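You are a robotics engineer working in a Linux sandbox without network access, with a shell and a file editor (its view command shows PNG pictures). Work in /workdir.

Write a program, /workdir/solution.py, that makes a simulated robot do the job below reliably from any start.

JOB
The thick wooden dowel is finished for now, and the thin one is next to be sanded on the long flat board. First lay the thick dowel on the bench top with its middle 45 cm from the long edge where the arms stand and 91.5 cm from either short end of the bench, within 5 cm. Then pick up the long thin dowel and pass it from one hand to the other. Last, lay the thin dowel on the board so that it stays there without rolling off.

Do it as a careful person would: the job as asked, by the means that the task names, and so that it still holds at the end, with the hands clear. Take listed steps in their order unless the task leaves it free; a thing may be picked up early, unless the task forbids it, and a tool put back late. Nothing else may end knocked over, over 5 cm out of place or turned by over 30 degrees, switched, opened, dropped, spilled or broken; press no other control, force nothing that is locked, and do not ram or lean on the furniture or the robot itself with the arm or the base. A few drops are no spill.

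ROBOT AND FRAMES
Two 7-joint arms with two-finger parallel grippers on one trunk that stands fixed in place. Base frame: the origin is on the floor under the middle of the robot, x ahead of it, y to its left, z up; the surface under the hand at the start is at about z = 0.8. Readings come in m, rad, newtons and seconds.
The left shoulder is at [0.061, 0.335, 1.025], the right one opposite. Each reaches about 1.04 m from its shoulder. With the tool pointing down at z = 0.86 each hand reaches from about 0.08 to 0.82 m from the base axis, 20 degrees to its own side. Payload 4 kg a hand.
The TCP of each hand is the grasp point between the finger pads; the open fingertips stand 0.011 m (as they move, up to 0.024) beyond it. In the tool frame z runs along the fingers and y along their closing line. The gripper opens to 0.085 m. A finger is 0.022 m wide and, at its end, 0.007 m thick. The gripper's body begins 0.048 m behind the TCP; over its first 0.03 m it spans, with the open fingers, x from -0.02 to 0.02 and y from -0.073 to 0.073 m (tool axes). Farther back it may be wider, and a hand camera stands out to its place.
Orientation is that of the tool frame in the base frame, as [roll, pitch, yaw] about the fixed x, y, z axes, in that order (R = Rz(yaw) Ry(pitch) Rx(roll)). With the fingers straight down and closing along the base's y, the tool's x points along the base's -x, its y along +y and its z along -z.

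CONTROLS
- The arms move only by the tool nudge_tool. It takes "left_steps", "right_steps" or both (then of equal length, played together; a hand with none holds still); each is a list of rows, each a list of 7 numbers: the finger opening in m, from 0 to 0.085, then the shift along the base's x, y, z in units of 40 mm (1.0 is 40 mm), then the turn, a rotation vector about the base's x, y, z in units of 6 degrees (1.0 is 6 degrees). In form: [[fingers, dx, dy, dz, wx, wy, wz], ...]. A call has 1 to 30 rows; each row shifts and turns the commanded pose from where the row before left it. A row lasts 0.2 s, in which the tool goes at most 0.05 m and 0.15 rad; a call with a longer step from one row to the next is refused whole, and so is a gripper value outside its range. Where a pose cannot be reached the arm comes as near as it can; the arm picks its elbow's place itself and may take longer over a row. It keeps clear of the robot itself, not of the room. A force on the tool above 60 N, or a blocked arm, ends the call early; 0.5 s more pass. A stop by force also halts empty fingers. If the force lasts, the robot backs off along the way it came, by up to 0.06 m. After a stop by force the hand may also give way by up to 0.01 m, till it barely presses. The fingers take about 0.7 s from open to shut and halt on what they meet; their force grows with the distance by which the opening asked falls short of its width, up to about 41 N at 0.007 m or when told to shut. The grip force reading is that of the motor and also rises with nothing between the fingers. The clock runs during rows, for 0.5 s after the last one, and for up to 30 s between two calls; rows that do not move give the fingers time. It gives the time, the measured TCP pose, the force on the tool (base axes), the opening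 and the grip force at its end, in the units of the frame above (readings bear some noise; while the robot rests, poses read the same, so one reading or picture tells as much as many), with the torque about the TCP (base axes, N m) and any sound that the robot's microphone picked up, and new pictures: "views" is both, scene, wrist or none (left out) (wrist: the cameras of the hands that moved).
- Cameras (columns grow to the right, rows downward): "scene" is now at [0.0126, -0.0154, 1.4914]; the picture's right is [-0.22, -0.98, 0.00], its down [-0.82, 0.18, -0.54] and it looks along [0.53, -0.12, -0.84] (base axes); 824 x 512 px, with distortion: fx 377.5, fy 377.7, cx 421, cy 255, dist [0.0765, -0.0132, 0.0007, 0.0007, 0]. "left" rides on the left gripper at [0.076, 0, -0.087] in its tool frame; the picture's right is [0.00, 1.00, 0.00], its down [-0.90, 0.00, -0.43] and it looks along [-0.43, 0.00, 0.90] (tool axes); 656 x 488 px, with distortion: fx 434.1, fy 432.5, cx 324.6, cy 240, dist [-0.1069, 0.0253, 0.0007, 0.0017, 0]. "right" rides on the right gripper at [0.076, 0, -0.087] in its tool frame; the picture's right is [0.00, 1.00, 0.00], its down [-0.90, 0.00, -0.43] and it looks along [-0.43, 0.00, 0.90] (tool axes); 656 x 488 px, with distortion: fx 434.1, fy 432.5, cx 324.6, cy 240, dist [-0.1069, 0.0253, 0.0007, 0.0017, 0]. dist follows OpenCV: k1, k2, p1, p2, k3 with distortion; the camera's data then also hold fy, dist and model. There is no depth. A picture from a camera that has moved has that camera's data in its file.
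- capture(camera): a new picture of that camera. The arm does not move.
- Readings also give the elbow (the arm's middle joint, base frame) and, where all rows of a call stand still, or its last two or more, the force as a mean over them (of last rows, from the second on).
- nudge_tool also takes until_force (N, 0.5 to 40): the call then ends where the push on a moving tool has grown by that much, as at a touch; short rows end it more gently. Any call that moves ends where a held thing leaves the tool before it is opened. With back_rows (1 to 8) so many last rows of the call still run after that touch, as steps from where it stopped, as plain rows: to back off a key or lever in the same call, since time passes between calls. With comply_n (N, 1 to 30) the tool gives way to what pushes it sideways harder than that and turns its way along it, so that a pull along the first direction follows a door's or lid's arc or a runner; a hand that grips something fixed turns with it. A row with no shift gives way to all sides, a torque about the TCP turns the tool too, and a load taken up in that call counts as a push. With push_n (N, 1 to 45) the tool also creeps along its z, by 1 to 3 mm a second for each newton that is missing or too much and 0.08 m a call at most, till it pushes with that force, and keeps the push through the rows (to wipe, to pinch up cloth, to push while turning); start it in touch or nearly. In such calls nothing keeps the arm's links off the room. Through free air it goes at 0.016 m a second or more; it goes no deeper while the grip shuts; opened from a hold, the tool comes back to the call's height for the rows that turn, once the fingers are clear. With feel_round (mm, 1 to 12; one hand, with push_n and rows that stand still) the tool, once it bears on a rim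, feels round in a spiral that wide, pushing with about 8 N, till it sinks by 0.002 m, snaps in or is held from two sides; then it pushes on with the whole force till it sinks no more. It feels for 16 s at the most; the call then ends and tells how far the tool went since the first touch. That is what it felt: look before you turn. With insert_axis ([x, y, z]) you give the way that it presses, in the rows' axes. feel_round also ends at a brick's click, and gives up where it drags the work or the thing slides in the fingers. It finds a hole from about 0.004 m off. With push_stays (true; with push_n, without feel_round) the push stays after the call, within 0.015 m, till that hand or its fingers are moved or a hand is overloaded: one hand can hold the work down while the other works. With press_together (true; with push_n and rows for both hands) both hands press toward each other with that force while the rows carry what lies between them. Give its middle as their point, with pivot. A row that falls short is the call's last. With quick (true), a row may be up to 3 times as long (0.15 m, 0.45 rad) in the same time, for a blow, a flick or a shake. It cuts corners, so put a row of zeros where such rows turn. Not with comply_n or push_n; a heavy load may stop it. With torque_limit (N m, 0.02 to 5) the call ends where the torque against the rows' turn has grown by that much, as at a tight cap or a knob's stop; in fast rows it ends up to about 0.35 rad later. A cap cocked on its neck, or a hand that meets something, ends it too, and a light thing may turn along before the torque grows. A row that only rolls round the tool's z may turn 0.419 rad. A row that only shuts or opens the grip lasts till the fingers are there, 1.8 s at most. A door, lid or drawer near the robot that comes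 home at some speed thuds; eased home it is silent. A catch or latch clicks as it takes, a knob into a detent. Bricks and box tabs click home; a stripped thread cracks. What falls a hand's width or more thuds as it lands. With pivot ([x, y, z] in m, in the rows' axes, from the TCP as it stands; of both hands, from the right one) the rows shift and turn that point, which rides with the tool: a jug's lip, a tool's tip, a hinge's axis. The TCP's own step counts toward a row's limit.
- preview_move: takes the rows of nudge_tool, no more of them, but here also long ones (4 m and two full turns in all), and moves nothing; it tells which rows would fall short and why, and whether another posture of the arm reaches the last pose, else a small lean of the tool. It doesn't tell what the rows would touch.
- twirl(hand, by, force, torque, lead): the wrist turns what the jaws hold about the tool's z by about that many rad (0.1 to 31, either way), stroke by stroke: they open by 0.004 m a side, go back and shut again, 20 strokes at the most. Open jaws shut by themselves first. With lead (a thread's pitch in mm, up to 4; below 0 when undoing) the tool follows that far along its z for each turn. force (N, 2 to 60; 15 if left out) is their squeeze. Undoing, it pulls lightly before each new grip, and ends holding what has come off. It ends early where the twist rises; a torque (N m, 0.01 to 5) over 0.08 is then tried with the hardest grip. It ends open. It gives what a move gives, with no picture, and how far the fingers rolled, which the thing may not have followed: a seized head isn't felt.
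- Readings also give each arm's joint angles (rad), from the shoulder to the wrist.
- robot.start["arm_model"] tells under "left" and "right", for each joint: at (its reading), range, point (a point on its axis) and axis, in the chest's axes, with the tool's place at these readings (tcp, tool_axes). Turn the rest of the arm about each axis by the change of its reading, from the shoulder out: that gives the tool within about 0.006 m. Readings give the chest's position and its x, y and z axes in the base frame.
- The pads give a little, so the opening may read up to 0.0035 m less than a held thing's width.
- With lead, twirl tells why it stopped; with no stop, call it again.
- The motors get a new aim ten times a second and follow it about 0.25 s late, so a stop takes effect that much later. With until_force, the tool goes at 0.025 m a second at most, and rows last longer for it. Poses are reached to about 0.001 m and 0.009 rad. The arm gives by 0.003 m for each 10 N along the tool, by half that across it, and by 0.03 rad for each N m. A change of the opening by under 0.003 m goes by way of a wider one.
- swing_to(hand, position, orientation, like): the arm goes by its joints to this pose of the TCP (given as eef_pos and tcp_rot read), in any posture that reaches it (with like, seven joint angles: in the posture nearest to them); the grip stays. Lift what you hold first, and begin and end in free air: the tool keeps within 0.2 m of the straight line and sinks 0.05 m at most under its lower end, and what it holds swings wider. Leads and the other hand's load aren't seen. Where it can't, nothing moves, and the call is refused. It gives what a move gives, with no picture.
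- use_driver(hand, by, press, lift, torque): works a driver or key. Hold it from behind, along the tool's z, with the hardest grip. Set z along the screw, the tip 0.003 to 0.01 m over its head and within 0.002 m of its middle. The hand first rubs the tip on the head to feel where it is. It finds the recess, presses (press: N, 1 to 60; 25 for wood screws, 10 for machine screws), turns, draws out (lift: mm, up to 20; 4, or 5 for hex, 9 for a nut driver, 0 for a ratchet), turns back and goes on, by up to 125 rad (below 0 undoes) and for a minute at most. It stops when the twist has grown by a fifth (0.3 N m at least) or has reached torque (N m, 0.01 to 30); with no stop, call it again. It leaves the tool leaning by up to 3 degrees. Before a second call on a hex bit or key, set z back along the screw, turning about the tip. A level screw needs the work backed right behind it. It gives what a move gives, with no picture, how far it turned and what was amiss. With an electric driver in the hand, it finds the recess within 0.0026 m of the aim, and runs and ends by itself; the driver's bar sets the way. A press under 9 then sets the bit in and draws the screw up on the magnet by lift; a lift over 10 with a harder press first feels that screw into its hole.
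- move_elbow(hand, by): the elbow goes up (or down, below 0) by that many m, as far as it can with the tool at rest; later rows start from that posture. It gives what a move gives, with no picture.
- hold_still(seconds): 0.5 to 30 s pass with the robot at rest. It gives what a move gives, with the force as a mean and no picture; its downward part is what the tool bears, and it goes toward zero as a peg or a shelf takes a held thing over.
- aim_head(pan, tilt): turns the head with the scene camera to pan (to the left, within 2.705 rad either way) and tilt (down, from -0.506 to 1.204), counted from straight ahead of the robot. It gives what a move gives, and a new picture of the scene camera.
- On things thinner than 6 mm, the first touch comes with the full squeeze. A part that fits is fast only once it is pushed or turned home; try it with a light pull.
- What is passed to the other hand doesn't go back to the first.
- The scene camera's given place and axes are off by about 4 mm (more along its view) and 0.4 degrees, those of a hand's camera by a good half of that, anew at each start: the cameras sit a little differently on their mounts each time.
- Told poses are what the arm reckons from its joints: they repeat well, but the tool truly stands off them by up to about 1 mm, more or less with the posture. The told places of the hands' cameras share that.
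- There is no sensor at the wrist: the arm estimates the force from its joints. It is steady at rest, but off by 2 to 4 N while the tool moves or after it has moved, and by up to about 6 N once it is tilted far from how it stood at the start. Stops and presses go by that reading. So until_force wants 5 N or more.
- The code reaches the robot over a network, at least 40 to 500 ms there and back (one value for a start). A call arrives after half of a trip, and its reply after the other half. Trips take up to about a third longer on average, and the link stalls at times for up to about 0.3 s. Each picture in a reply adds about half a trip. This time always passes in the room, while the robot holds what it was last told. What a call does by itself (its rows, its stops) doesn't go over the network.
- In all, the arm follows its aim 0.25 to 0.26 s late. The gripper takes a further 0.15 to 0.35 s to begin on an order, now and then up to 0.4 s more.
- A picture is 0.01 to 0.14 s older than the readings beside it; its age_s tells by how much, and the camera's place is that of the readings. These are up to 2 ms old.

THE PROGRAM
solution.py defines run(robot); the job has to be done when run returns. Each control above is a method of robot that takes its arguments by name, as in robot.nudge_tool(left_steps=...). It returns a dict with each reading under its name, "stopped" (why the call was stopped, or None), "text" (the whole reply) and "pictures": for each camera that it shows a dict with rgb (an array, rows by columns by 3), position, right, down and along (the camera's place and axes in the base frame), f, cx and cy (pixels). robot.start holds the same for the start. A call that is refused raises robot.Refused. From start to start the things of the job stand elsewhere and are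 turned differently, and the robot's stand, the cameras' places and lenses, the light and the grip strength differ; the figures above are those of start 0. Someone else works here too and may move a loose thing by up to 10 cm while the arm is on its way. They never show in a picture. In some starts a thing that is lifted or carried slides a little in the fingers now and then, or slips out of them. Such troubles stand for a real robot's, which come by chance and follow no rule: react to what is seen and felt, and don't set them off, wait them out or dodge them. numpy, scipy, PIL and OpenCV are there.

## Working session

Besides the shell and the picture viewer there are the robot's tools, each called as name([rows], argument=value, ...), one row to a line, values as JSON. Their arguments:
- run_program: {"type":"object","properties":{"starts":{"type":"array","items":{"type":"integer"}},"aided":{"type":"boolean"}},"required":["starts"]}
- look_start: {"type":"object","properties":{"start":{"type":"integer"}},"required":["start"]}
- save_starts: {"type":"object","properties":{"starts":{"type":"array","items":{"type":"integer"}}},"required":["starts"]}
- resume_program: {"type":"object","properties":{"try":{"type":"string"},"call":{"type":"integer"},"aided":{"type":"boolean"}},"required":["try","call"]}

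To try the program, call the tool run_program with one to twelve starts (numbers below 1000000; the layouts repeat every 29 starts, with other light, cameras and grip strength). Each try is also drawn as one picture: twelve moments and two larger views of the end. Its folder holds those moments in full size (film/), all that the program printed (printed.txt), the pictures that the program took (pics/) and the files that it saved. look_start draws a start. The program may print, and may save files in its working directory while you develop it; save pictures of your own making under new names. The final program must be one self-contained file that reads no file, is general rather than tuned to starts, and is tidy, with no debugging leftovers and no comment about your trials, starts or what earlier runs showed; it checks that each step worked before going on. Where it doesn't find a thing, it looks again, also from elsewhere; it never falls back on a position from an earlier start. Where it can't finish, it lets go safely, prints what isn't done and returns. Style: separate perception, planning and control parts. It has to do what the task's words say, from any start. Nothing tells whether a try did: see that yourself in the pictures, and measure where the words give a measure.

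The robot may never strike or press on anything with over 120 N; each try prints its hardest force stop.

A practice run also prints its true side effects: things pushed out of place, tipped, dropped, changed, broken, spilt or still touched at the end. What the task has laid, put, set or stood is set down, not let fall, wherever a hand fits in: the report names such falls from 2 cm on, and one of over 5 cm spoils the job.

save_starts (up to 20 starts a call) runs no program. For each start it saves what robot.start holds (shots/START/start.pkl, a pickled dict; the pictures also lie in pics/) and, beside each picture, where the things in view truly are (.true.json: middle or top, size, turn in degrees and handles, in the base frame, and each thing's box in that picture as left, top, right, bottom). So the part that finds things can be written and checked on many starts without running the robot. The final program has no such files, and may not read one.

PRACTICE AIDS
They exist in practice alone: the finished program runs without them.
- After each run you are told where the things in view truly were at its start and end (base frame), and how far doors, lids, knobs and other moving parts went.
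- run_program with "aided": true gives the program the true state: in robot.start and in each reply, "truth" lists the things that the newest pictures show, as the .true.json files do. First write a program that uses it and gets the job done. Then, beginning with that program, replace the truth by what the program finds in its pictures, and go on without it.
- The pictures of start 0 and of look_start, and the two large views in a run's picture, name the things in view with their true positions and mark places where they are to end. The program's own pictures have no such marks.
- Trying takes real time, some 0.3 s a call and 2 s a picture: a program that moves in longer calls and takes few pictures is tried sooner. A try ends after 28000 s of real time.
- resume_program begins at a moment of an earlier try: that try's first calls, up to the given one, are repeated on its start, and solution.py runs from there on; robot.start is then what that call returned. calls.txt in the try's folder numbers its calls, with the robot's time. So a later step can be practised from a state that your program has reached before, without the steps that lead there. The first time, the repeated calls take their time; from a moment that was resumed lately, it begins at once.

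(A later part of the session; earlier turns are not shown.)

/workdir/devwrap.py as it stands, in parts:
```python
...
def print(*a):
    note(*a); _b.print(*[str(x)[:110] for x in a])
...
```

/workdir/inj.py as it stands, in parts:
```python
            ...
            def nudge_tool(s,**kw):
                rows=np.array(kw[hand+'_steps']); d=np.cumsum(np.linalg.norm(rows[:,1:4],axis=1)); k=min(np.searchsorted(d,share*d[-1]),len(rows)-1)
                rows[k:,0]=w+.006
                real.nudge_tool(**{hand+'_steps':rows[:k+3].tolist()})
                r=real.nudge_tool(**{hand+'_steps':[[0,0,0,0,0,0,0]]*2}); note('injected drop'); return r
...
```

run_program(starts=[1010,1011,1012,1013,1014,1015,1016,1017,1018,1019])

```text
start 1010: the program ran to its end; ended at 186 s after 91 calls; force stops 0; side effects: none; picture: runs/019_start1010/film.png
truly, at the start (base frame, m): thick four-spot dowel middle [0.216, 0.028, 0.854], turned 92.0 degrees; bench top top [0.44, -0.005, 0.8], turned 90.0 degrees; thin dowel middle [0.438, -0.166, 0.808], turned -93.0 degrees; backer board top top [0.231, -0.082, 0.838], turned 93.0 degrees; drill speed switch middle [0.307, -0.622, 1.028], slid to 0.0 (shut 0.0, open 0.014); cordless drill middle [0.299, -0.608, 0.936], turned -62.0 degrees; backer board middle [0.231, -0.082, 0.819], turned 93.0 degrees; battery pack middle [0.298, -0.606, 0.823], turned -62.0 degrees; spare bar clamp middle [0.613, -0.688, 0.811], turned -80.0 degrees; spare bar clamp release lever middle [0.546, -0.624, 0.81], turned to -0.0 degrees (shut 0.0, open 22.0); drill chuck middle [0.356, -0.715, 0.996], turned to 0.0 degrees (shut 0.0, open 360.0); spare bar clamp trigger middle [0.519, -0.659, 0.811], turned to -0.0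 degrees (shut 0.0, open 24.0)
truly, at the end (base frame, m): thick four-spot dowel middle [0.598, 0.003, 0.816], turned 90.0 degrees; bench top top [0.44, -0.005, 0.8], turned 90.0 degrees; thin dowel middle [0.23, -0.073, 0.846], turned -87.0 degrees; backer board top top [0.231, -0.082, 0.838], turned 93.0 degrees; drill speed switch middle [0.307, -0.622, 1.028], slid to 0.0 (shut 0.0, open 0.014); cordless drill middle [0.299, -0.608, 0.936], turned -62.0 degrees; drill chuck middle [0.356, -0.715, 0.996], turned to 0.0 degrees (shut 0.0, open 360.0); coarse sanding block middle [0.47, 0.54, 0.816], turned 102.0 degrees; pencil middle [0.365, 0.45, 0.804], turned 114.0 degrees; battery pack middle [0.298, -0.606, 0.823], turned -62.0 degrees; fine sanding block middle [0.6, 0.58, 0.816], turned 82.0 degrees; tape measure middle [0.24, 0.57, 0.833], turned 110.0 degrees
truly, parts that move: drill speed switch slides from 0 (shut) to 14 (open) mm: 0 at the start, 0 to 0 on the way, 0 at the end; spare bar clamp release lever turns from 0 (shut) to 22 (open) degrees: -0 at the start, -0 to -0 on the way, -0 at the end; drill chuck turns from 0 (shut) to 360 (open) degrees: 0 at the start, 0 to 0 on the way, 0 at the end; spare bar clamp trigger turns from 0 (shut) to 24 (open) degrees: -0 at the start, -0 to -0 on the way, -0 at the end
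The job is done.

start 1011: the program ran to its end; ended at 223 s after 114 calls; force stops 0; side effects: none; picture: runs/019_start1011/film.png
truly, at the start (base frame, m): thick four-spot dowel middle [0.316, 0.028, 0.854], turned 92.0 degrees; bench top top [0.54, -0.005, 0.8], turned 90.0 degrees; thin dowel middle [0.59, -0.155, 0.808], turned -95.0 degrees; backer board top top [0.331, -0.082, 0.838], turned 93.0 degrees; wood chip middle [0.385, -0.108, 0.801], turned 100.0 degrees; backer board middle [0.331, -0.082, 0.819], turned 93.0 degrees; cordless drill middle [0.399, -0.608, 0.936], turned -62.0 degrees; drill speed switch middle [0.407, -0.622, 1.028], slid to 0.0 (shut 0.0, open 0.014); battery pack middle [0.398, -0.606, 0.823], turned -62.0 degrees; pencil middle [0.465, 0.45, 0.804], turned 114.0 degrees; spare bar clamp release lever middle [0.646, -0.624, 0.81], turned to -0.0 degrees (shut 0.0, open 22.0); drill chuck middle [0.456, -0.715, 0.996], turned to 0.0 degrees (shut 0.0, open 360.0)
truly, at the end (base frame, m): thick four-spot dowel middle [0.707, -0.001, 0.816], turned 90.0 degrees; bench top top [0.54, -0.005, 0.8], turned 90.0 degrees; thin dowel middle [0.333, -0.074, 0.846], turned -87.0 degrees; backer board top top [0.331, -0.082, 0.838], turned 93.0 degrees; drill speed switch middle [0.407, -0.622, 1.028], slid to 0.0 (shut 0.0, open 0.014); cordless drill middle [0.399, -0.608, 0.936], turned -62.0 degrees; drill chuck middle [0.456, -0.715, 0.996], turned to 0.0 degrees (shut 0.0, open 360.0); pencil middle [0.465, 0.45, 0.804], turned 114.0 degrees; tape measure middle [0.34, 0.57, 0.833], turned 110.0 degrees; coarse sanding block middle [0.57, 0.54, 0.816], turned 102.0 degrees; battery pack middle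 [0.398, -0.606, 0.823], turned -62.0 degrees
truly, parts that move: drill speed switch slides from 0 (shut) to 14 (open) mm: 0 at the start, 0 to 0 on the way, 0 at the end; spare bar clamp release lever turns from 0 (shut) to 22 (open) degrees: -0 at the start, -0 to -0 on the way, -0 at the end; drill chuck turns from 0 (shut) to 360 (open) degrees: 0 at the start, 0 to 0 on the way, 0 at the end; spare bar clamp trigger turns from 0 (shut) to 24 (open) degrees: -0 at the start, -0 to -0 on the way, -0 at the end
Setback: the right hand does not hold the thin dowel
The job is done.

start 1012: the program ran to its end; ended at 222 s after 113 calls; force stops 0; side effects: none; picture: runs/019_start1012/film.png
truly, at the start (base frame, m): thick four-spot dowel middle [0.316, 0.028, 0.854], turned 92.0 degrees; bench top top [0.54, -0.005, 0.8], turned 90.0 degrees; thin dowel middle [0.57, -0.226, 0.808], turned 86.0 degrees; backer board top top [0.331, -0.082, 0.838], turned 93.0 degrees; cordless drill middle [0.399, -0.608, 0.936], turned -62.0 degrees; backer board middle [0.331, -0.082, 0.819], turned 93.0 degrees; battery pack middle [0.398, -0.606, 0.823], turned -62.0 degrees; spare bar clamp release lever middle [0.645, -0.625, 0.81], turned to -0.0 degrees (shut 0.0, open 22.0); spare bar clamp middle [0.713, -0.688, 0.811], turned -80.0 degrees; spare bar clamp trigger middle [0.618, -0.659, 0.811], turned to -0.0 degrees (shut 0.0, open 24.0); spare bar clamp sliding jaw middle [0.666, -0.672, 0.811], slid to 0.035 (shut 0.0, open 0.155); pencil middle [0.465, 0.45, 0.804], turned 114.0 degrees
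truly, at the end (base frame, m): thick four-spot dowel middle [0.709, -0.013, 0.816], turned 90.0 degrees; bench top top [0.54, -0.005, 0.8], turned 90.0 degrees; thin dowel middle [0.327, -0.06, 0.846], turned 93.0 degrees; backer board top top [0.331, -0.082, 0.838], turned 93.0 degrees; drill speed switch middle [0.407, -0.622, 1.028], slid to 0.0 (shut 0.0, open 0.014); cordless drill middle [0.399, -0.608, 0.936], turned -62.0 degrees; drill chuck middle [0.456, -0.715, 0.996], turned to 0.0 degrees (shut 0.0, open 360.0); pencil middle [0.465, 0.45, 0.804], turned 114.0 degrees; tape measure middle [0.34, 0.57, 0.833], turned 110.0 degrees; battery pack middle [0.398, -0.606, 0.823], turned -62.0 degrees; coarse sanding block middle [0.57, 0.54, 0.816], turned 102.0 degrees
truly, parts that move: spare bar clamp release lever turns from 0 (shut) to 22 (open) degrees: -0 at the start, -0 to -0 on the way, -0 at the end; spare bar clamp trigger turns from 0 (shut) to 24 (open) degrees: -0 at the start, -0 to -0 on the way, -0 at the end; spare bar clamp sliding jaw slides from 0 (shut) to 155 (open) mm: 35 at the start, 35 to 35 on the way, 35 at the end; drill speed switch slides from 0 (shut) to 14 (open) mm: 0 at the start, 0 to 0 on the way, 0 at the end; drill chuck turns from 0 (shut) to 360 (open) degrees: 0 at the start, 0 to 0 on the way, 0 at the end
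Setback: the right hand does not hold the thin dowel
The job is done.

start 1013: the program ran to its end; ended at 188 s after 91 calls; force stops 0; side effects: none; picture: runs/019_start1013/film.png
truly, at the start (base frame, m): thick four-spot dowel middle [0.216, 0.028, 0.854], turned 92.0 degrees; bench top top [0.44, -0.005, 0.8], turned 90.0 degrees; thin dowel middle [0.466, -0.12, 0.808], turned 94.0 degrees; backer board top top [0.231, -0.082, 0.838], turned 93.0 degrees; backer board middle [0.231, -0.082, 0.819], turned 93.0 degrees; pencil middle [0.365, 0.45, 0.804], turned 114.0 degrees; cordless drill middle [0.299, -0.608, 0.936], turned -62.0 degrees; spare bar clamp middle [0.613, -0.688, 0.811], turned -80.0 degrees; coarse sanding block middle [0.47, 0.54, 0.816], turned 102.0 degrees; spare bar clamp release lever middle [0.546, -0.624, 0.81], turned to -0.0 degrees (shut 0.0, open 22.0)
truly, at the end (base frame, m): thick four-spot dowel middle [0.602, -0.003, 0.816], turned 90.0 degrees; bench top top [0.44, -0.005, 0.8], turned 90.0 degrees; thin dowel middle [0.23, -0.074, 0.846], turned 93.0 degrees; backer board top top [0.231, -0.082, 0.838], turned 93.0 degrees; drill speed switch middle [0.307, -0.622, 1.028], slid to 0.0 (shut 0.0, open 0.014); cordless drill middle [0.299, -0.608, 0.936], turned -62.0 degrees; drill chuck middle [0.356, -0.715, 0.996], turned to 0.0 degrees (shut 0.0, open 360.0); coarse sanding block middle [0.47, 0.54, 0.816], turned 102.0 degrees; pencil middle [0.365, 0.45, 0.804], turned 114.0 degrees; battery pack middle [0.298, -0.606, 0.823], turned -62.0 degrees; fine sanding block middle [0.6, 0.58, 0.816], turned 82.0 degrees; tape measure middle [0.24, 0.57, 0.833], turned 110.0 degrees
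truly, parts that move: spare bar clamp release lever turns from 0 (shut) to 22 (open) degrees: -0 at the start, -0 to -0 on the way, -0 at the end; drill speed switch slides from 0 (shut) to 14 (open) mm: 0 at the start, 0 to 0 on the way, 0 at the end; drill chuck turns from 0 (shut) to 360 (open) degrees: 0 at the start, 0 to 0 on the way, 0 at the end
The job is done.

start 1014: the program ran to its end; ended at 283 s after 154 calls; force stops 0; side effects: none; picture: runs/019_start1014/film.png
truly, at the start (base frame, m): thick four-spot dowel middle [0.216, 0.028, 0.854], turned 92.0 degrees; bench top top [0.44, -0.005, 0.8], turned 90.0 degrees; thin dowel middle [0.423, -0.106, 0.808], turned -89.0 degrees; backer board top top [0.231, -0.082, 0.838], turned 93.0 degrees; pencil middle [0.365, 0.45, 0.804], turned 114.0 degrees; backer board middle [0.231, -0.082, 0.819], turned 93.0 degrees; coarse sanding block middle [0.47, 0.54, 0.816], turned 102.0 degrees; cordless drill middle [0.299, -0.608, 0.936], turned -62.0 degrees
truly, at the end (base frame, m): thick four-spot dowel middle [0.601, -0.003, 0.816], turned 90.0 degrees; bench top top [0.44, -0.005, 0.8], turned 90.0 degrees; thin dowel middle [0.23, -0.064, 0.846], turned -87.0 degrees; backer board top top [0.231, -0.082, 0.838], turned 93.0 degrees; drill speed switch middle [0.307, -0.622, 1.028], slid to 0.0 (shut 0.0, open 0.014); cordless drill middle [0.299, -0.608, 0.936], turned -62.0 degrees; drill chuck middle [0.356, -0.715, 0.996], turned to 0.0 degrees (shut 0.0, open 360.0); coarse sanding block middle [0.47, 0.54, 0.816], turned 102.0 degrees; pencil middle [0.365, 0.45, 0.804], turned 114.0 degrees; battery pack middle [0.298, -0.606, 0.823], turned -62.0 degrees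; fine sanding block middle [0.6, 0.58, 0.816], turned 82.0 degrees; tape measure middle [0.24, 0.57, 0.833], turned 110.0 degrees
truly, parts that move: drill chuck turns from 0 (shut) to 360 (open) degrees: 0 at the start, 0 to 0 on the way, 0 at the end; drill speed switch slides from 0 (shut) to 14 (open) mm: 0 at the start, 0 to 0 on the way, 0 at the end
Setback: the left hand does not hold the thick dowel
Setback: the right hand does not hold the thin dowel
Setback: the right hand does not hold the thin dowel
The job is done.

start 1015: the program ran to its end; ended at 222 s after 113 calls; force stops 0; side effects: none; picture: runs/019_start1015/film.png
truly, at the start (base frame, m): thick four-spot dowel middle [0.266, 0.078, 0.854], turned 92.0 degrees; bench top top [0.49, 0.045, 0.8], turned 90.0 degrees; thin dowel middle [0.489, -0.183, 0.808], turned -93.0 degrees; backer board top top [0.281, -0.032, 0.838], turned 93.0 degrees; cordless drill middle [0.349, -0.558, 0.936], turned -62.0 degrees; drill speed switch middle [0.357, -0.572, 1.028], slid to 0.0 (shut 0.0, open 0.014); backer board middle [0.281, -0.032, 0.819], turned 93.0 degrees; battery pack middle [0.348, -0.556, 0.823], turned -62.0 degrees; spare bar clamp release lever middle [0.596, -0.574, 0.81], turned to -0.0 degrees (shut 0.0, open 22.0); spare bar clamp middle [0.663, -0.638, 0.811], turned -80.0 degrees; drill chuck middle [0.406, -0.665, 0.996], turned to 0.0 degrees (shut 0.0, open 360.0); pencil middle [0.415, 0.5, 0.804], turned 114.0 degrees; spare bar clamp trigger middle [0.569, -0.609, 0.811], turned to -0.0 degrees (shut 0.0, open 24.0)
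truly, at the end (base frame, m): thick four-spot dowel middle [0.647, 0.041, 0.816], turned 90.0 degrees; bench top top [0.49, 0.045, 0.8], turned 90.0 degrees; thin dowel middle [0.279, -0.016, 0.846], turned -87.0 degrees; backer board top top [0.281, -0.032, 0.838], turned 93.0 degrees; drill speed switch middle [0.357, -0.572, 1.028], slid to 0.0 (shut 0.0, open 0.014); drill direction switch middle [0.352, -0.55, 0.962], slid to 0.006 (shut -0.006, open 0.006); cordless drill middle [0.349, -0.558, 0.936], turned -62.0 degrees; drill chuck middle [0.406, -0.665, 0.996], turned to 0.0 degrees (shut 0.0, open 360.0); pencil middle [0.415, 0.5, 0.804], turned 114.0 degrees; battery pack middle [0.348, -0.556, 0.823], turned -62.0 degrees; coarse sanding block middle [0.52, 0.59, 0.816], turned 102.0 degrees; tape measure middle [0.29, 0.62, 0.833], turned 110.0 degrees; spare bar clamp release lever middle [0.596, -0.574, 0.81], turned to -0.0 degrees (shut 0.0, open 22.0)
truly, parts that move: drill speed switch slides from 0 (shut) to 14 (open) mm: 0 at the start, 0 to 0 on the way, 0 at the end; spare bar clamp release lever turns from 0 (shut) to 22 (open) degrees: -0 at the start, -0 to -0 on the way, -0 at the end; drill chuck turns from 0 (shut) to 360 (open) degrees: 0 at the start, 0 to 0 on the way, 0 at the end; spare bar clamp trigger turns from 0 (shut) to 24 (open) degrees: -0 at the start, -0 to -0 on the way, -0 at the end; drill direction switch slides from -6 (shut) to 6 (open) mm: 6 at the start, 6 to 6 on the way, 6 at the end; spare bar clamp sliding jaw slides from 0 (shut) to 155 (open) mm: 35 at the start, 35 to 35 on the way, 35 at the end
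Setback: the right hand does not hold the thin dowel
The job is done.

start 1016: the program ran to its end; ended at 164 s after 91 calls; force stops 0; side effects: none; picture: runs/019_start1016/film.png
truly, at the start (base frame, m): thick four-spot dowel middle [0.316, 0.078, 0.854], turned 92.0 degrees; bench top top [0.54, 0.045, 0.8], turned 90.0 degrees; thin dowel middle [0.51, -0.082, 0.808], turned -91.0 degrees; backer board top top [0.331, -0.032, 0.838], turned 93.0 degrees; wood chip middle [0.385, -0.058, 0.801], turned 100.0 degrees; pencil middle [0.465, 0.5, 0.804], turned 114.0 degrees; backer board middle [0.331, -0.032, 0.819], turned 93.0 degrees; cordless drill middle [0.399, -0.558, 0.936], turned -62.0 degrees; drill speed switch middle [0.407, -0.572, 1.028], slid to 0.0 (shut 0.0, open 0.014); coarse sanding block middle [0.57, 0.59, 0.816], turned 102.0 degrees; battery pack middle [0.398, -0.556, 0.823], turned -62.0 degrees; tape measure middle [0.34, 0.62, 0.833], turned 110.0 degrees
truly, at the end (base frame, m): thick four-spot dowel middle [0.7, 0.039, 0.816], turned 90.0 degrees; bench top top [0.54, 0.045, 0.8], turned 90.0 degrees; thin dowel middle [0.33, 0.003, 0.846], turned -87.0 degrees; backer board top top [0.331, -0.032, 0.838], turned 93.0 degrees; drill speed switch middle [0.407, -0.572, 1.028], slid to 0.0 (shut 0.0, open 0.014); drill direction switch middle [0.401, -0.55, 0.962], slid to 0.006 (shut -0.006, open 0.006); cordless drill middle [0.399, -0.558, 0.936], turned -62.0 degrees; drill chuck middle [0.456, -0.665, 0.996], turned to 0.0 degrees (shut 0.0, open 360.0); battery pack middle [0.398, -0.556, 0.823], turned -62.0 degrees; pencil middle [0.465, 0.5, 0.804], turned 114.0 degrees; tape measure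 middle [0.34, 0.62, 0.833], turned 110.0 degrees; coarse sanding block middle [0.57, 0.59, 0.816], turned 102.0 degrees
truly, parts that move: drill speed switch slides from 0 (shut) to 14 (open) mm: 0 at the start, 0 to 0 on the way, 0 at the end; drill chuck turns from 0 (shut) to 360 (open) degrees: 0 at the start, 0 to 0 on the way, 0 at the end; drill direction switch slides from -6 (shut) to 6 (open) mm: 6 at the start, 6 to 6 on the way, 6 at the end
The job is done.

start 1017: the program ran to its end; ended at 201 s after 91 calls; force stops 0; side effects: none; picture: runs/019_start1017/film.png
truly, at the start (base frame, m): thick four-spot dowel middle [0.216, 0.028, 0.854], turned 92.0 degrees; bench top top [0.44, -0.005, 0.8], turned 90.0 degrees; thin dowel middle [0.423, -0.195, 0.808], turned -86.0 degrees; backer board top top [0.231, -0.082, 0.838], turned 93.0 degrees; spare bar clamp middle [0.613, -0.688, 0.811], turned -80.0 degrees; spare bar clamp release lever middle [0.546, -0.624, 0.81], turned to -0.0 degrees (shut 0.0, open 22.0); cordless drill middle [0.299, -0.608, 0.936], turned -62.0 degrees; drill speed switch middle [0.307, -0.622, 1.028], slid to 0.0 (shut 0.0, open 0.014); spare bar clamp trigger middle [0.519, -0.659, 0.811], turned to -0.0 degrees (shut 0.0, open 24.0); spare bar clamp sliding jaw middle [0.566, -0.671, 0.811], slid to 0.035 (shut 0.0, open 0.155); battery pack middle [0.298, -0.606, 0.823], turned -62.0 degrees; backer board middle [0.231, -0.082, 0.819], turned 93.0 degrees; drill chuck middle [0.356, -0.715, 0.996], turned to 0.0 degrees (shut 0.0, open 360.0); pencil middle [0.365, 0.45, 0.804], turned 114.0 degrees
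truly, at the end (base frame, m): thick four-spot dowel middle [0.598, -0.014, 0.816], turned 90.0 degrees; bench top top [0.44, -0.005, 0.8], turned 90.0 degrees; thin dowel middle [0.23, -0.078, 0.846], turned -88.0 degrees; backer board top top [0.231, -0.082, 0.838], turned 93.0 degrees; drill speed switch middle [0.307, -0.622, 1.028], slid to 0.0 (shut 0.0, open 0.014); cordless drill middle [0.299, -0.608, 0.936], turned -62.0 degrees; drill chuck middle [0.356, -0.715, 0.996], turned to 0.0 degrees (shut 0.0, open 360.0); coarse sanding block middle [0.47, 0.54, 0.816], turned 102.0 degrees; pencil middle [0.365, 0.45, 0.804], turned 114.0 degrees; battery pack middle [0.298, -0.606, 0.823], turned -62.0 degrees; fine sanding block middle [0.6, 0.58, 0.816], turned 82.0 degrees; tape measure middle [0.24, 0.57, 0.833], turned 110.0 degrees
truly, parts that move: spare bar clamp release lever turns from 0 (shut) to 22 (open) degrees: -0 at the start, -0 to -0 on the way, -0 at the end; drill speed switch slides from 0 (shut) to 14 (open) mm: 0 at the start, 0 to 0 on the way, 0 at the end; spare bar clamp trigger turns from 0 (shut) to 24 (open) degrees: -0 at the start, -0 to -0 on the way, -0 at the end; spare bar clamp sliding jaw slides from 0 (shut) to 155 (open) mm: 35 at the start, 35 to 35 on the way, 35 at the end; drill chuck turns from 0 (shut) to 360 (open) degrees: 0 at the start, 0 to 0 on the way, 0 at the end
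The job is done.

start 1018: the program ran to its end; ended at 168 s after 91 calls; force stops 0; side effects: none; picture: runs/019_start1018/film.png
truly, at the start (base frame, m): thick four-spot dowel middle [0.216, 0.128, 0.854], turned 92.0 degrees; bench top top [0.44, 0.095, 0.8], turned 90.0 degrees; thin dowel middle [0.45, -0.005, 0.808], turned 85.0 degrees; backer board top top [0.231, 0.018, 0.838], turned 93.0 degrees; pencil middle [0.365, 0.55, 0.804], turned 114.0 degrees; coarse sanding block middle [0.47, 0.64, 0.816], turned 102.0 degrees; fine sanding block middle [0.6, 0.68, 0.816], turned 82.0 degrees; backer board middle [0.231, 0.018, 0.819], turned 93.0 degrees
truly, at the end (base frame, m): thick four-spot dowel middle [0.603, 0.098, 0.816], turned 90.0 degrees; bench top top [0.44, 0.095, 0.8], turned 90.0 degrees; thin dowel middle [0.229, 0.036, 0.846], turned 93.0 degrees; backer board top top [0.231, 0.018, 0.838], turned 93.0 degrees; drill speed switch middle [0.307, -0.522, 1.028], slid to 0.0 (shut 0.0, open 0.014); drill direction switch middle [0.302, -0.5, 0.962], slid to 0.006 (shut -0.006, open 0.006); drill chuck middle [0.356, -0.615, 0.996], turned to 0.0 degrees (shut 0.0, open 360.0); cordless drill middle [0.299, -0.508, 0.936], turned -62.0 degrees; battery pack middle [0.298, -0.506, 0.823], turned -62.0 degrees; spare bar clamp release lever middle [0.546, -0.524, 0.81], turned to -0.0 degrees (shut 0.0, open 22.0); spare bar clamp trigger middle [0.519, -0.559, 0.811], turned to -0.0 degrees (shut 0.0, open 24.0); pencil middle [0.365, 0.55, 0.804], turned 114.0 degrees; spare bar clamp middle [0.613, -0.588, 0.811], turned -80.0 degrees; spare bar clamp sliding jaw middle [0.566, -0.571, 0.811], slid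 to 0.035 (shut 0.0, open 0.155); coarse sanding block middle [0.47, 0.64, 0.816], turned 102.0 degrees
truly, parts that move: spare bar clamp release lever turns from 0 (shut) to 22 (open) degrees: -0 at the start, -0 to -0 on the way, -0 at the end; spare bar clamp trigger turns from 0 (shut) to 24 (open) degrees: -0 at the start, -0 to -0 on the way, -0 at the end; spare bar clamp sliding jaw slides from 0 (shut) to 155 (open) mm: 35 at the start, 35 to 35 on the way, 35 at the end; drill speed switch slides from 0 (shut) to 14 (open) mm: 0 at the start, 0 to 0 on the way, 0 at the end; drill chuck turns from 0 (shut) to 360 (open) degrees: 0 at the start, 0 to 0 on the way, 0 at the end; drill direction switch slides from -6 (shut) to 6 (open) mm: 6 at the start, 6 to 6 on the way, 6 at the end
The job is done.

start 1019: the program ran to its end; ended at 188 s after 91 calls; force stops 0; side effects: none; picture: runs/019_start1019/film.png
truly, at the start (base frame, m): thick four-spot dowel middle [0.266, 0.078, 0.854], turned 92.0 degrees; bench top top [0.49, 0.045, 0.8], turned 90.0 degrees; thin dowel middle [0.489, -0.179, 0.808], turned -91.0 degrees; backer board top top [0.281, -0.032, 0.838], turned 93.0 degrees; cordless drill middle [0.349, -0.558, 0.936], turned -62.0 degrees; drill speed switch middle [0.357, -0.572, 1.028], slid to 0.0 (shut 0.0, open 0.014); backer board middle [0.281, -0.032, 0.819], turned 93.0 degrees; pencil middle [0.415, 0.5, 0.804], turned 114.0 degrees; battery pack middle [0.348, -0.556, 0.823], turned -62.0 degrees; spare bar clamp release lever middle [0.596, -0.574, 0.81], turned to -0.0 degrees (shut 0.0, open 22.0); spare bar clamp middle [0.663, -0.638, 0.811], turned -80.0 degrees; drill chuck middle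 [0.406, -0.665, 0.996], turned to 0.0 degrees (shut 0.0, open 360.0); spare bar clamp trigger middle [0.569, -0.609, 0.811], turned to -0.0 degrees (shut 0.0, open 24.0); coarse sanding block middle [0.52, 0.59, 0.816], turned 102.0 degrees; spare bar clamp sliding jaw middle [0.616, -0.621, 0.811], slid to 0.035 (shut 0.0, open 0.155)
truly, at the end (base frame, m): thick four-spot dowel middle [0.643, 0.051, 0.816], turned 90.0 degrees; bench top top [0.49, 0.045, 0.8], turned 90.0 degrees; thin dowel middle [0.277, -0.007, 0.846], turned -87.0 degrees; backer board top top [0.281, -0.032, 0.838], turned 93.0 degrees; drill speed switch middle [0.357, -0.572, 1.028], slid to 0.0 (shut 0.0, open 0.014); drill direction switch middle [0.352, -0.55, 0.962], slid to 0.006 (shut -0.006, open 0.006); cordless drill middle [0.349, -0.558, 0.936], turned -62.0 degrees; drill chuck middle [0.406, -0.665, 0.996], turned to 0.0 degrees (shut 0.0, open 360.0); pencil middle [0.415, 0.5, 0.804], turned 114.0 degrees; battery pack middle [0.348, -0.556, 0.823], turned -62.0 degrees; coarse sanding block middle [0.52, 0.59, 0.816], turned 102.0 degrees; tape measure middle [0.29, 0.62, 0.833], turned 110.0 degrees; spare bar clamp release lever middle [0.596, -0.574, 0.81], turned to -0.0 degrees (shut 0.0, open 22.0)
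truly, parts that move: drill speed switch slides from 0 (shut) to 14 (open) mm: 0 at the start, 0 to 0 on the way, 0 at the end; spare bar clamp release lever turns from 0 (shut) to 22 (open) degrees: -0 at the start, -0 to -0 on the way, -0 at the end; drill chuck turns from 0 (shut) to 360 (open) degrees: 0 at the start, 0 to 0 on the way, 0 at the end; spare bar clamp trigger turns from 0 (shut) to 24 (open) degrees: -0 at the start, -0 to -0 on the way, -0 at the end; spare bar clamp sliding jaw slides from 0 (shut) to 155 (open) mm: 35 at the start, 35 to 35 on the way, 35 at the end; drill direction switch slides from -6 (shut) to 6 (open) mm: 6 at the start, 6 to 6 on the way, 6 at the end
The job is done.
```

```bash
cd /workdir && for s in 1011 1012 1015; do echo "$s: $(sed -n '44,62p' runs/019_start$s/calls.txt | awk '{printf "%s:%s:%s ",$1,$2,substr($4,1,3)}')"; done; echo "1014: $(sed -n '14,112p' runs/019_start1014/calls.txt | awk '{printf "%s:%s ",$1,substr($4,1,3)}')"; ls runs/019_start1011/pics | grep png | tr '\n' ' '; grep -l "does not hold" runs/0*/trace.txt | wc -l; grep -h -B0 "does not hold" $(grep -L "injected" runs/0*/trace.txt) | sed 's/^\[[0-9]*\] //' | sort | uniq -c
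```

```text
1011: 44:105.3:cap 45:110.5:nud 46:113.5:nud 47:113.7:cap 48:114.1:cap 49:114.5:cap 50:116.4:nud 51:118.1:nud 52:118.4:cap 53:121.4:nud 54:122.3:nud 55:124.0:nud 56:126.8:nud 57:129.6:swi 58:131.1:aim 59:133.1:aim 60:134.8:aim 61:135.2:cap 62:135.6:cap 
1012: 44:103.0:nud 45:105.7:nud 46:106.0:cap 47:106.5:cap 48:107.0:cap 49:109.3:nud 50:111.1:nud 51:111.6:cap 52:114.6:nud 53:117.0:nud 54:118.8:nud 55:121.5:nud 56:124.0:swi 57:125.6:aim 58:127.6:aim 59:129.4:aim 60:130.0:cap 61:130.5:cap 62:136.0:nud 
1015: 44:107.2:nud 45:109.9:nud 46:110.1:cap 47:110.5:cap 48:110.8:cap 49:113.7:nud 50:115.8:nud 51:116.0:cap 52:118.9:nud 53:121.6:nud 54:123.3:nud 55:125.8:nud 56:129.0:swi 57:130.5:aim 58:132.3:aim 59:134.0:aim 60:134.3:cap 61:134.7:cap 62:140.3:nud 
1014: 14:nud 15:nud 16:cap 17:cap 18:cap 19:nud 20:nud 21:nud 22:nud 23:nud 24:nud 25:swi 26:aim 27:aim 28:aim 29:cap 30:cap 31:nud 32:cap 33:cap 34:cap 35:nud 36:nud 37:cap 38:cap 39:cap 40:nud 41:nud 42:nud 43:nud 44:nud 45:nud 46:cap 47:cap 48:cap 49:nud 50:nud 51:nud 52:nud 53:nud 54:nud 55:swi 56:aim 57:aim 58:aim 59:cap 60:cap 61:nud 62:cap 63:cap 64:cap 65:nud 66:nud 67:cap 68:cap 69:cap 70:nud 71:nud 72:cap 73:nud 74:nud 75:nud 76:swi 77:aim 78:aim 79:aim 80:cap 81:cap 82:nud 83:cap 84:cap 85:cap 86:nud 87:nud 88:cap 89:cap 90:cap 91:nud 92:nud 93:cap 94:nud 95:nud 96:nud 97:swi 98:aim 99:aim 100:aim 101:cap 102:cap 103:nud 104:cap 105:cap 106:cap 107:nud 108:nud 109:cap 110:cap 111:cap 112:nud 
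000_left.png 000_right.png 000_scene.png 007_scene.png 008_scene.png 009_scene.png 010_left.png 011_right.png 014_scene.png 015_left.png 016_right.png 020_scene.png 021_left.png 022_right.png 032_scene.png 033_left.png 034_right.png 046_scene.png 047_scene.png 048_scene.png 049_left.png 050_right.png 053_scene.png 054_left.png 055_right.png 059_scene.png 060_left.png 061_right.png 064_scene.png 071_scene.png 072_scene.png 073_scene.png 074_left.png 075_right.png 077_scene.png 078_left.png 079_right.png 083_scene.png 084_left.png 085_right.png 088_scene.png 093_scene.png 102_scene.png 106_scene.png 107_left.png 108_right.png 110_scene.png 111_left.png 112_right.png 120_scene.png 121_scene.png 122_scene.png 123_left.png 124_right.png 125_scene.png 126_left.png 127_right.png 129_scene.png 130_left.png 131_right.png 22
      5 --
      2 Setback: the left hand does not hold the thick dowel
      4 Setback: the right hand does not hold the thin dowel
```

```bash
cd /workdir && cat > solution.py <<'E'
import numpy as np
def run(robot):
    def show(r):
        t=[t for t in r.get('truth',[]) if t['name']=='thin dowel']
        print(r['time'],np.round(r['right_eef_pos'],4),r['right_width'],r['right_gripper_force'],np.round(r['right_contact_force'],1),(t[0]['centre'],t[0]['tilt']) if t else '',(r.get('stopped') or '')[:60])
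    show(robot.nudge_tool(right_steps=[[0,0,0,0,0,0,0]],views='scene'))
    for i in range(9):
        r=robot.nudge_tool(right_steps=[[0,0,0,.25,0,0,0]],views='scene'); show(r)
        if r['right_width']<.005: break
E
```

```text
(no output)
```

resume_program(try="019_start1012", call=50, aided=true)

```text
start 1012: the program ran to its end; ended at 123 s after 10 calls; force stops 0; side effects: rod was dropped, not set down; picture: runs/020_start1012/film.png
truly, at the start (base frame, m): thick four-spot dowel middle [0.316, 0.028, 0.854], turned 92.0 degrees; bench top top [0.54, -0.005, 0.8], turned 90.0 degrees; thin dowel middle [0.57, -0.226, 0.808], turned 86.0 degrees; backer board top top [0.331, -0.082, 0.838], turned 93.0 degrees; cordless drill middle [0.399, -0.608, 0.936], turned -62.0 degrees; backer board middle [0.331, -0.082, 0.819], turned 93.0 degrees; battery pack middle [0.398, -0.606, 0.823], turned -62.0 degrees; spare bar clamp release lever middle [0.645, -0.625, 0.81], turned to -0.0 degrees (shut 0.0, open 22.0); spare bar clamp middle [0.713, -0.688, 0.811], turned -80.0 degrees; spare bar clamp trigger middle [0.618, -0.659, 0.811], turned to -0.0 degrees (shut 0.0, open 24.0); spare bar clamp sliding jaw middle [0.666, -0.672, 0.811], slid to 0.035 (shut 0.0, open 0.155); pencil middle [0.465, 0.45, 0.804], turned 114.0 degrees
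truly, at the end (base frame, m): thick four-spot dowel middle [0.709, -0.013, 0.816], turned 90.0 degrees; bench top top [0.54, -0.005, 0.8], turned 90.0 degrees; thin dowel middle [0.568, -0.236, 0.808], turned 85.0 degrees; backer board top top [0.331, -0.082, 0.838], turned 93.0 degrees; backer board middle [0.331, -0.082, 0.819], turned 93.0 degrees; spare bar clamp middle [0.713, -0.688, 0.811], turned -80.0 degrees; cordless drill middle [0.399, -0.608, 0.936], turned -62.0 degrees; spare bar clamp release lever middle [0.645, -0.625, 0.81], turned to -0.0 degrees (shut 0.0, open 22.0); battery pack middle [0.398, -0.606, 0.823], turned -62.0 degrees; spare bar clamp trigger middle [0.618, -0.659, 0.811], turned to -0.0 degrees (shut 0.0, open 24.0); pencil middle [0.465, 0.45, 0.804], turned 114.0 degrees; tape measure middle [0.34, 0.57, 0.833], turned 110.0 degrees; spare bar clamp sliding jaw middle [0.666, -0.672, 0.811], slid to 0.035 (shut 0.0, open 0.155); coarse sanding block middle [0.57, 0.54, 0.816], turned 102.0 degrees
truly, parts that move: spare bar clamp release lever turns from 0 (shut) to 22 (open) degrees: -0 at the start, -0 to -0 on the way, -0 at the end; spare bar clamp trigger turns from 0 (shut) to 24 (open) degrees: -0 at the start, -0 to -0 on the way, -0 at the end; spare bar clamp sliding jaw slides from 0 (shut) to 155 (open) mm: 35 at the start, 35 to 35 on the way, 35 at the end
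112.3 [ 0.5642 -0.287   0.8256] 0.0157 28.3 [1.  0.2 1. ] ([0.569, -0.226, 0.808], 0) 
113.5 [ 0.5636 -0.2873  0.8356] 0.0157 28.1 [ 0.7 -0.3  0. ] ([0.569, -0.226, 0.818], 0) 
114.7 [ 0.564  -0.2873  0.8461] 0.0157 28.3 [1.4 0.4 0.1] ([0.569, -0.226, 0.825], 2) 
115.8 [ 0.5644 -0.2871  0.8558] 0.0157 28.9 [ 1.9 -0.2  0.6] ([0.57, -0.226, 0.835], 2) 
117.0 [ 0.5641 -0.2871  0.8656] 0.0157 28.6 [ 1.4  0.4 -0.5] ([0.569, -0.226, 0.845], 2) 
118.2 [ 0.5638 -0.2873  0.8754] 0.0157 28.3 [ 0.9 -0.4 -0.6] ([0.569, -0.226, 0.854], 2) 
119.4 [ 0.5634 -0.2874  0.8859] 0.0157 28.9 [1.2 0.2 0.4] ([0.569, -0.226, 0.865], 2) 
120.7 [ 0.5637 -0.2874  0.896 ] 0.0157 28.8 [ 2.9  0.  -0.4] ([0.569, -0.226, 0.875], 2) 
121.9 [ 0.5643 -0.2863  0.9059] 0.0157 28.3 [ 0.7 -0.9 -0.4] ([0.57, -0.225, 0.885], 2) 
123.1 [ 0.5638 -0.2867  0.9163] 0.0144 1.6 [ 0.9 -1.   0.5] ([0.569, -0.236, 0.817], 3)
```

```bash
cd /workdir && cp solution.py probe.py && cp final_v1.py solution.py
```

```text
(no output)
```

```bash
cd /workdir && cmp solution.py final_v1.py && sed -n '/^# ----.* control/,$p' solution.py
```

```text
# ------------------------------------------------------------------- control

class Setback(Exception):
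    """A step did not work as planned."""


class Arms:
    """Moves the hands and keeps the newest readings."""

    def __init__(self, robot):
        self.robot = robot
        self.reading = robot.start
        self.opening = dict.fromkeys(HANDS, WIDE_OPEN)

    def pose(self, hand):
        return tool_pose(self.reading, hand)

    def width(self, hand):
        return self.reading[f"{hand}_width"]

    def holds(self, hand, shape):
        return self.opening[hand] == 0 and -0.002 < self.width(hand) - shape.width < 0.003

    def _nudge(self, hand, rows, **options):
        self.reading = self.robot.nudge_tool(**{f"{hand}_steps": rows}, **options)

    def _travel(self, hand, pose, stride, eased, **options):
        """Goes along a straight line by at most stride a row; returns why it stopped, if it did."""
        place, turn = self.pose(hand)
        shift, twist = pose[0] - place, (pose[1] * turn.inv()).as_rotvec()
        rows = max(np.linalg.norm(shift) / stride, np.linalg.norm(twist) / min(3 * stride, 0.14))
        shares = np.ones(max(int(np.ceil(rows * (1.4 if eased else 1))), 2))
        if eased:
            shares = 0.4 + np.sin(np.pi * (np.arange(len(shares)) + 0.5) / len(shares))
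        step = np.r_[shift / 0.04, twist / np.radians(6)] / shares.sum()
        rows = [[self.opening[hand], *(step * share).tolist()] for share in shares]
        for first in range(0, len(rows), 30):
            self._nudge(hand, rows[first:first + 30], **options)
            if self.reading["stopped"]:
                break
        return self.reading["stopped"]

    def move(self, hand, pose, stride=FREE_STRIDE):
        """Goes to a pose through free air."""
        stopped = self._travel(hand, pose, stride, eased=True)
        place, turn = self.pose(hand)
        if np.linalg.norm(place - pose[0]) > 0.005 or (turn * pose[1].inv()).magnitude() > 0.04:
            raise Setback(f"the {hand} hand did not get to its aim ({stopped or 'out of reach'})")

    def approach(self, hand, pose):
        """Goes slowly to a pose close to other things, stopping at any touch."""
        stopped = self._travel(hand, pose, 0.005, eased=False, until_force=10)
        if np.linalg.norm(self.pose(hand)[0] - pose[0]) > 0.004:
            raise Setback(f"the {hand} hand met something on its way ({stopped})")

    def feel_down(self, hand, depth):
        """Sinks by up to depth; tells whether the hand or its load came to bear."""
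        place, turn = self.pose(hand)
        lowest = (place - depth * UP, turn)
        return bool(self._travel(hand, lowest, 0.002, eased=False, until_force=7))

    def grip(self, hand, opening, rows=2):
        self.opening[hand] = opening
        self._nudge(hand, [[opening, 0, 0, 0, 0, 0, 0]] * rows)

    def release(self, hand):
        """Opens a little first, so that a round thing settles between the fingers, then rises."""
        width = self.width(hand)
        self.grip(hand, min(width + 0.006, WIDE_OPEN), rows=4)
        self.grip(hand, min(width + 0.025, WIDE_OPEN), rows=3)
        self.rise(hand)

    def rise(self, hand):
        """Draws back along the fingers; goes on after a stop, as for a thing that has left them."""
        for _ in range(3):
            place, turn = self.pose(hand)
            if place[2] < CLEAR_Z - 0.02:
                clear = place - turn.apply([0, 0, CLEAR_Z - place[2]])
                self._travel(hand, (clear, turn), 0.015, eased=True)

    def let_go(self, hand):
        """Sets down whatever the hand holds, right where it is."""
        if self.opening[hand] == 0 and self.width(hand) > 0.005:
            self.feel_down(hand, self.pose(hand)[0][2] - BENCH_Z - 0.01)
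            self.release(hand)

    def park(self, hand, place=PARK):
        """Brings an empty hand up to its lookout, in a posture with the elbow high."""
        side = SIDE[hand]
        target = place * [1, side, 1]
        if np.linalg.norm(self.pose(hand)[0] - target) < 0.01 and self.opening[hand] == WIDE_OPEN:
            return
        self.rise(hand)
        self.opening[hand] = WIDE_OPEN
        now, turn = self.pose(hand)
        over = np.array([PARK[0], side * np.clip(side * now[1], 0.2, PARK[1]), PARK[2]])
        self._travel(hand, (over, turn), FREE_STRIDE, eased=True)
        angles = [np.pi, 0.0, side * np.pi / 2]
        try:
            self.reading = self.robot.swing_to(hand=hand, position=target.tolist(),
                                               orientation=angles, like=PARK_JOINTS)
        except self.robot.Refused:
            turn = Rotation.from_euler("xyz", angles)
            self._travel(hand, (target, turn), FREE_STRIDE, eased=True)


class Eyes:
    """Takes pictures and turns them into views."""

    def __init__(self, robot, arms):
        self.robot, self.arms = robot, arms

    def _view(self, camera, reply):
        capsules = robot_capsules(self.robot.start["arm_model"], self.arms.reading, camera)
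        return View(camera, reply["pictures"][camera], capsules)

    def view(self, camera):
        return self._view(camera, self.robot.capture(camera=camera))

    def look(self):
        """The head's view and those of both hands."""
        return [self.view(camera) for camera in ("scene", *HANDS)]

    def look_around(self, pan):
        """The hands' views and the head's to both sides and ahead."""
        views = [self._view("scene", self.robot.aim_head(pan=side, tilt=HEAD_TILT))
                 for side in (pan, -pan, 0.0)]
        return views + [self.view(hand) for hand in HANDS]


# ------------------------------------------------------------------- the job

class Job:
    """Looks at how things stand, does the first step that is still open, and looks again."""

    def __init__(self, robot):
        self.robot = robot
        self.arms = Arms(robot)
        self.eyes = Eyes(robot, self.arms)
        self.bench = self.clutter = self.bulky = None
        self.seen = {}
        self.passed = False
        self.laid = set()
        self.open_steps = [LAY_THICK, PASS_THIN, LAY_THIN]

    def update(self, views, *shapes):
        """Finds the board and the given dowels; tells whether all of them showed."""
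        for shape in (BOARD, *shapes):
            board = None if shape is BOARD else self.seen[BOARD]
            bar = find_bar(views, shape, board, near=self.seen.get(shape))
            if bar is None:
                return False
            self.seen[shape] = bar
        return True

    def locate(self, shape):
        """Where a thing is now, seen from where the hands are."""
        dowels = [shape] if shape.round else []
        if not (self.update(self.eyes.look(), *dowels)
                or self.update(self.eyes.look_around(0.3), *dowels)):
            raise Setback(f"the {shape.name} is out of sight")
        return self.seen[shape]

    def survey(self):
        """Finds everything with the hands out of the way, from several lookouts if need be."""
        for place, pan in LOOKOUTS:
            for hand in HANDS:
                self.arms.park(hand, place)
            views = self.eyes.look_around(pan)
            if self.update(views, THICK, THIN):
                self.bench = self.bench or find_bench(views, self.seen[BOARD].middle)
                if self.bench:
                    self.clutter, self.bulky = find_clutter(views, self.bench, self.seen.values())
                    return
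        raise Setback("the bench, the board and the dowels could not all be found")

    def pick(self, hand, shape, along):
        """Closes a hand on a dowel where it rests; returns the grasp."""
        arms, bar = self.arms, self.seen[shape]
        grasp = Grasp.planned(hand, shape, along, TIP_CLEARANCE[shape])
        arms.opening[hand] = shape.width + 0.04
        for _ in range(4):
            arms.move(hand, grasp.pose(bar.raised(HOVER)))
            aimed, bar = bar, self.locate(shape)
            if bar.distance(aimed) < 0.015:
                break
        else:
            raise Setback(f"the {shape.name} does not stay in place")
        room = finger_room(bar, along, self.seen)
        if room < FINGER_ROOM - 0.008:
            raise Setback(f"the fingers have no room beside the {shape.name}")
        opening = arms.opening[hand] = opening_for(shape, room)
        arms.approach(hand, grasp.pose(bar.raised(0.006)))
        support = 0.0  # how much higher than supposed the fingertips find what bears the dowel
        if arms.feel_down(hand, 0.025):
            tips = arms.pose(hand)[0][2] - fingertip_reach(opening)
            support = tips - (bar.at(along)[2] - shape.height / 2)
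        aimed, bar = bar, self.locate(shape)
        aside = abs(bar.offset(aimed.at(along))[1])
        if bar.distance(aimed) > 0.04 or aside > opening / 2 or support > 0.004:
            raise Setback(f"the {shape.name} is not between the fingers")
        bar = bar.raised(support if support > -0.006 else 0.0)
        arms.move(hand, grasp.pose(bar), SLOW_STRIDE)
        self.laid.discard(shape)
        arms.grip(hand, 0.0)
        self.check_hold(grasp)
        return grasp

    def check_hold(self, grasp):
        if not self.arms.holds(grasp.hand, grasp.shape):
            raise Setback(f"the {grasp.hand} hand does not hold the {grasp.shape.name}")

    def held(self, grasp):
        return grasp.bar(self.arms.pose(grasp.hand))

    def carry(self, grasp, bar, stride=CARRY_STRIDE):
        try:
            self.arms.move(grasp.hand, grasp.pose(bar), stride)
        finally:
            self.check_hold(grasp)

    def lift(self, grasp):
        self.carry(grasp, self.held(grasp).at_height(CARRY_Z[grasp.shape]), SLOW_STRIDE)

    def bring_over(self, grasp, goal):
        for place in route(self.held(grasp), goal.at_height(CARRY_Z[grasp.shape]), self.clutter):
            self.carry(grasp, place)

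    def lower(self, grasp, goal):
        try:
            self.arms.approach(grasp.hand, grasp.pose(goal.raised(LOW)))
        finally:
            self.check_hold(grasp)

    def level(self, grasp, place, correction):
        """Measures how the dowel has slid or tipped in the fingers, and brings it back to place."""
        pose = self.arms.pose(grasp.hand)
        view = self.eyes.view("scene")
        view.axes = correction.apply(view.axes)
        bar = find_held(view, grasp.bar(pose), pose[1].apply([0, 1, 0]))
        if bar is None:
            return grasp
        found = grasp.fitted(bar, pose)
        if abs(found.above - grasp.above) > 0.015:
            return grasp
        if abs(found.pitch) > 0.25 or abs(found.along) > 0.12:
            raise Setback(f"the {grasp.shape.name} has shifted too far in the fingers")
        self.carry(found, place, SLOW_STRIDE)
        return found

    def set_down(self, grasp):
        """Lowers the dowel from just over its place till it bears, and lets go."""
        bears = self.arms.feel_down(grasp.hand, LOW + 0.012)
        self.check_hold(grasp)
        if not bears:
            raise Setback(f"nothing bears the {grasp.shape.name}")
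        self.seen[grasp.shape] = self.held(grasp)
        self.arms.release(grasp.hand)
        self.laid.add(grasp.shape)

    def make_room(self, ways):
        """Draws a dowel sideways over the bench, in the first of these ways that has a grasp."""
        for dowel, shift in ways:
            hands = [RECEIVER] if dowel.shape is THIN and self.passed else [GIVER, RECEIVER]
            spot = free_spot(dowel, self.seen, self.bulky, hands)
            if spot:
                hand, along = spot
                grasp = self.pick(hand, dowel.shape, along)
                self.arms.approach(hand, grasp.pose(self.held(grasp).shifted(shift).raised(0.001)))
                self.seen[dowel.shape] = self.held(grasp)
                self.arms.release(hand)
                return
        raise Setback("no way was found to make room between the things")

    def lay_thick(self):
        """Takes the thick dowel to its place, or back if the thin one has come in the way."""
        goal = thick_goal(self.bench)
        grasp = self.pick("left", THICK, 0.0)
        origin = self.held(grasp)
        self.lift(grasp)
        self.bring_over(grasp, goal)
        if self.update(self.eyes.look(), THIN) and clearance(self.seen[THIN], goal) < GOAL_ROOM / 2:
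            goal = origin
            self.bring_over(grasp, goal)
        self.lower(grasp, goal)
        self.set_down(grasp)

    def pass_thin(self, along):
        """Picks the thin dowel up with the giver; returns the receiver's grasp."""
        arms = self.arms
        giver = self.pick(GIVER, THIN, along)
        correction = sight_correction(self.eyes.view("scene"), self.held(giver), self.seen[BOARD])
        self.lift(giver)
        place = handover_place(self.seen[BOARD], self.seen[THICK], self.clutter)
        self.bring_over(giver, place)
        receiver = Grasp.planned(RECEIVER, THIN, SIDE[RECEIVER] * HAND_GAP / 2, 0.0)
        arms.opening[RECEIVER] = THIN.width + 0.04
        waiting = replace(receiver, along=receiver.along + SIDE[RECEIVER] * 0.04)
        arms.move(RECEIVER, waiting.pose(place.raised(0.06)))
        giver = self.level(giver, place, correction)
        receiver = replace(receiver, along=giver.along + SIDE[RECEIVER] * HAND_GAP)
        arms.approach(RECEIVER, receiver.pose(self.held(giver)))
        self.check_hold(giver)
        arms.grip(RECEIVER, 0.0)
        self.check_hold(receiver)
        arms.grip(GIVER, THIN.width + 0.04, rows=5)
        self.check_hold(receiver)
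        self.passed = True
        now, turn = arms.pose(GIVER)
        arms.move(GIVER, (now + 0.06 * UP + SIDE[GIVER] * 0.04 * place.axis, turn), CARRY_STRIDE)
        arms.park(GIVER)
        self.check_hold(receiver)
        return self.level(receiver, place, correction)

    def lay_thin(self, grasp):
        """Brings the held thin dowel onto the board, following the board if that is moved."""
        goal = thin_goal(self.seen[BOARD], self.clutter)
        for _ in range(4):
            self.bring_over(grasp, goal)
            aimed, goal = goal, thin_goal(self.locate(BOARD), self.clutter)
            if goal.distance(aimed) > 0.015:
                continue
            self.lower(grasp, goal)
            aimed, goal = goal, thin_goal(self.locate(BOARD), self.clutter)
            if goal.distance(aimed) < 0.015:
                self.set_down(grasp)
                return
            self.lift(grasp)
        raise Setback("the board does not stay in place")

    def thin_rests(self):
        """Whether the thin dowel lies on the board and stays there."""
        if not lies_on(self.seen[THIN], self.seen[BOARD]):
            return False
        before = self.locate(THIN)
        self.robot.hold_still(seconds=3)
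        after = self.locate(THIN)
        return lies_on(after, self.seen[BOARD]) and abs(before.offset(after.middle)[1]) < 0.003

    def review(self):
        self.survey()
        done = {LAY_THICK: THICK in self.laid and lies_at(self.seen[THICK], thick_goal(self.bench)),
                PASS_THIN: self.passed,
                LAY_THIN: self.passed and THIN in self.laid and self.thin_rests()}
        self.open_steps = [step for step in done if not done[step]]

    def advance(self):
        """Does the first open step, or makes the room that it needs."""
        step = self.open_steps[0]
        along = SIDE[GIVER] * HAND_GAP / 2 if step == PASS_THIN else 0.0
        shape = THICK if step == LAY_THICK else THIN
        ways = ways_to_make_room(shape, along, self.seen, self.bench, self.clutter)
        if ways is not None:
            self.make_room(ways)
        elif step == LAY_THICK:
            self.lay_thick()
        elif step == PASS_THIN:
            self.lay_thin(self.pass_thin(along))
        else:
            grasp = self.pick(RECEIVER, THIN, along)
            self.lift(grasp)
            self.lay_thin(grasp)

    def let_go(self):
        """Sets down what is held. Of two hands on the thin dowel, the receiver lets go first."""
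        if all(self.arms.opening[hand] == 0 for hand in HANDS):
            self.arms.release(RECEIVER if self.arms.holds(GIVER, THIN) else GIVER)
        for hand in HANDS:
            self.arms.let_go(hand)


def run(robot):
    job = Job(robot)
    for rounds_left in reversed(range(MAX_ROUNDS)):
        try:
            job.review()
            if not job.open_steps or not rounds_left:
                break
            job.advance()
        except (Setback, robot.Refused) as trouble:
            print(f"Setback: {trouble}")
            job.let_go()
    print("Not done: " + "; ".join(job.open_steps) if job.open_steps else "The job is done.")
```

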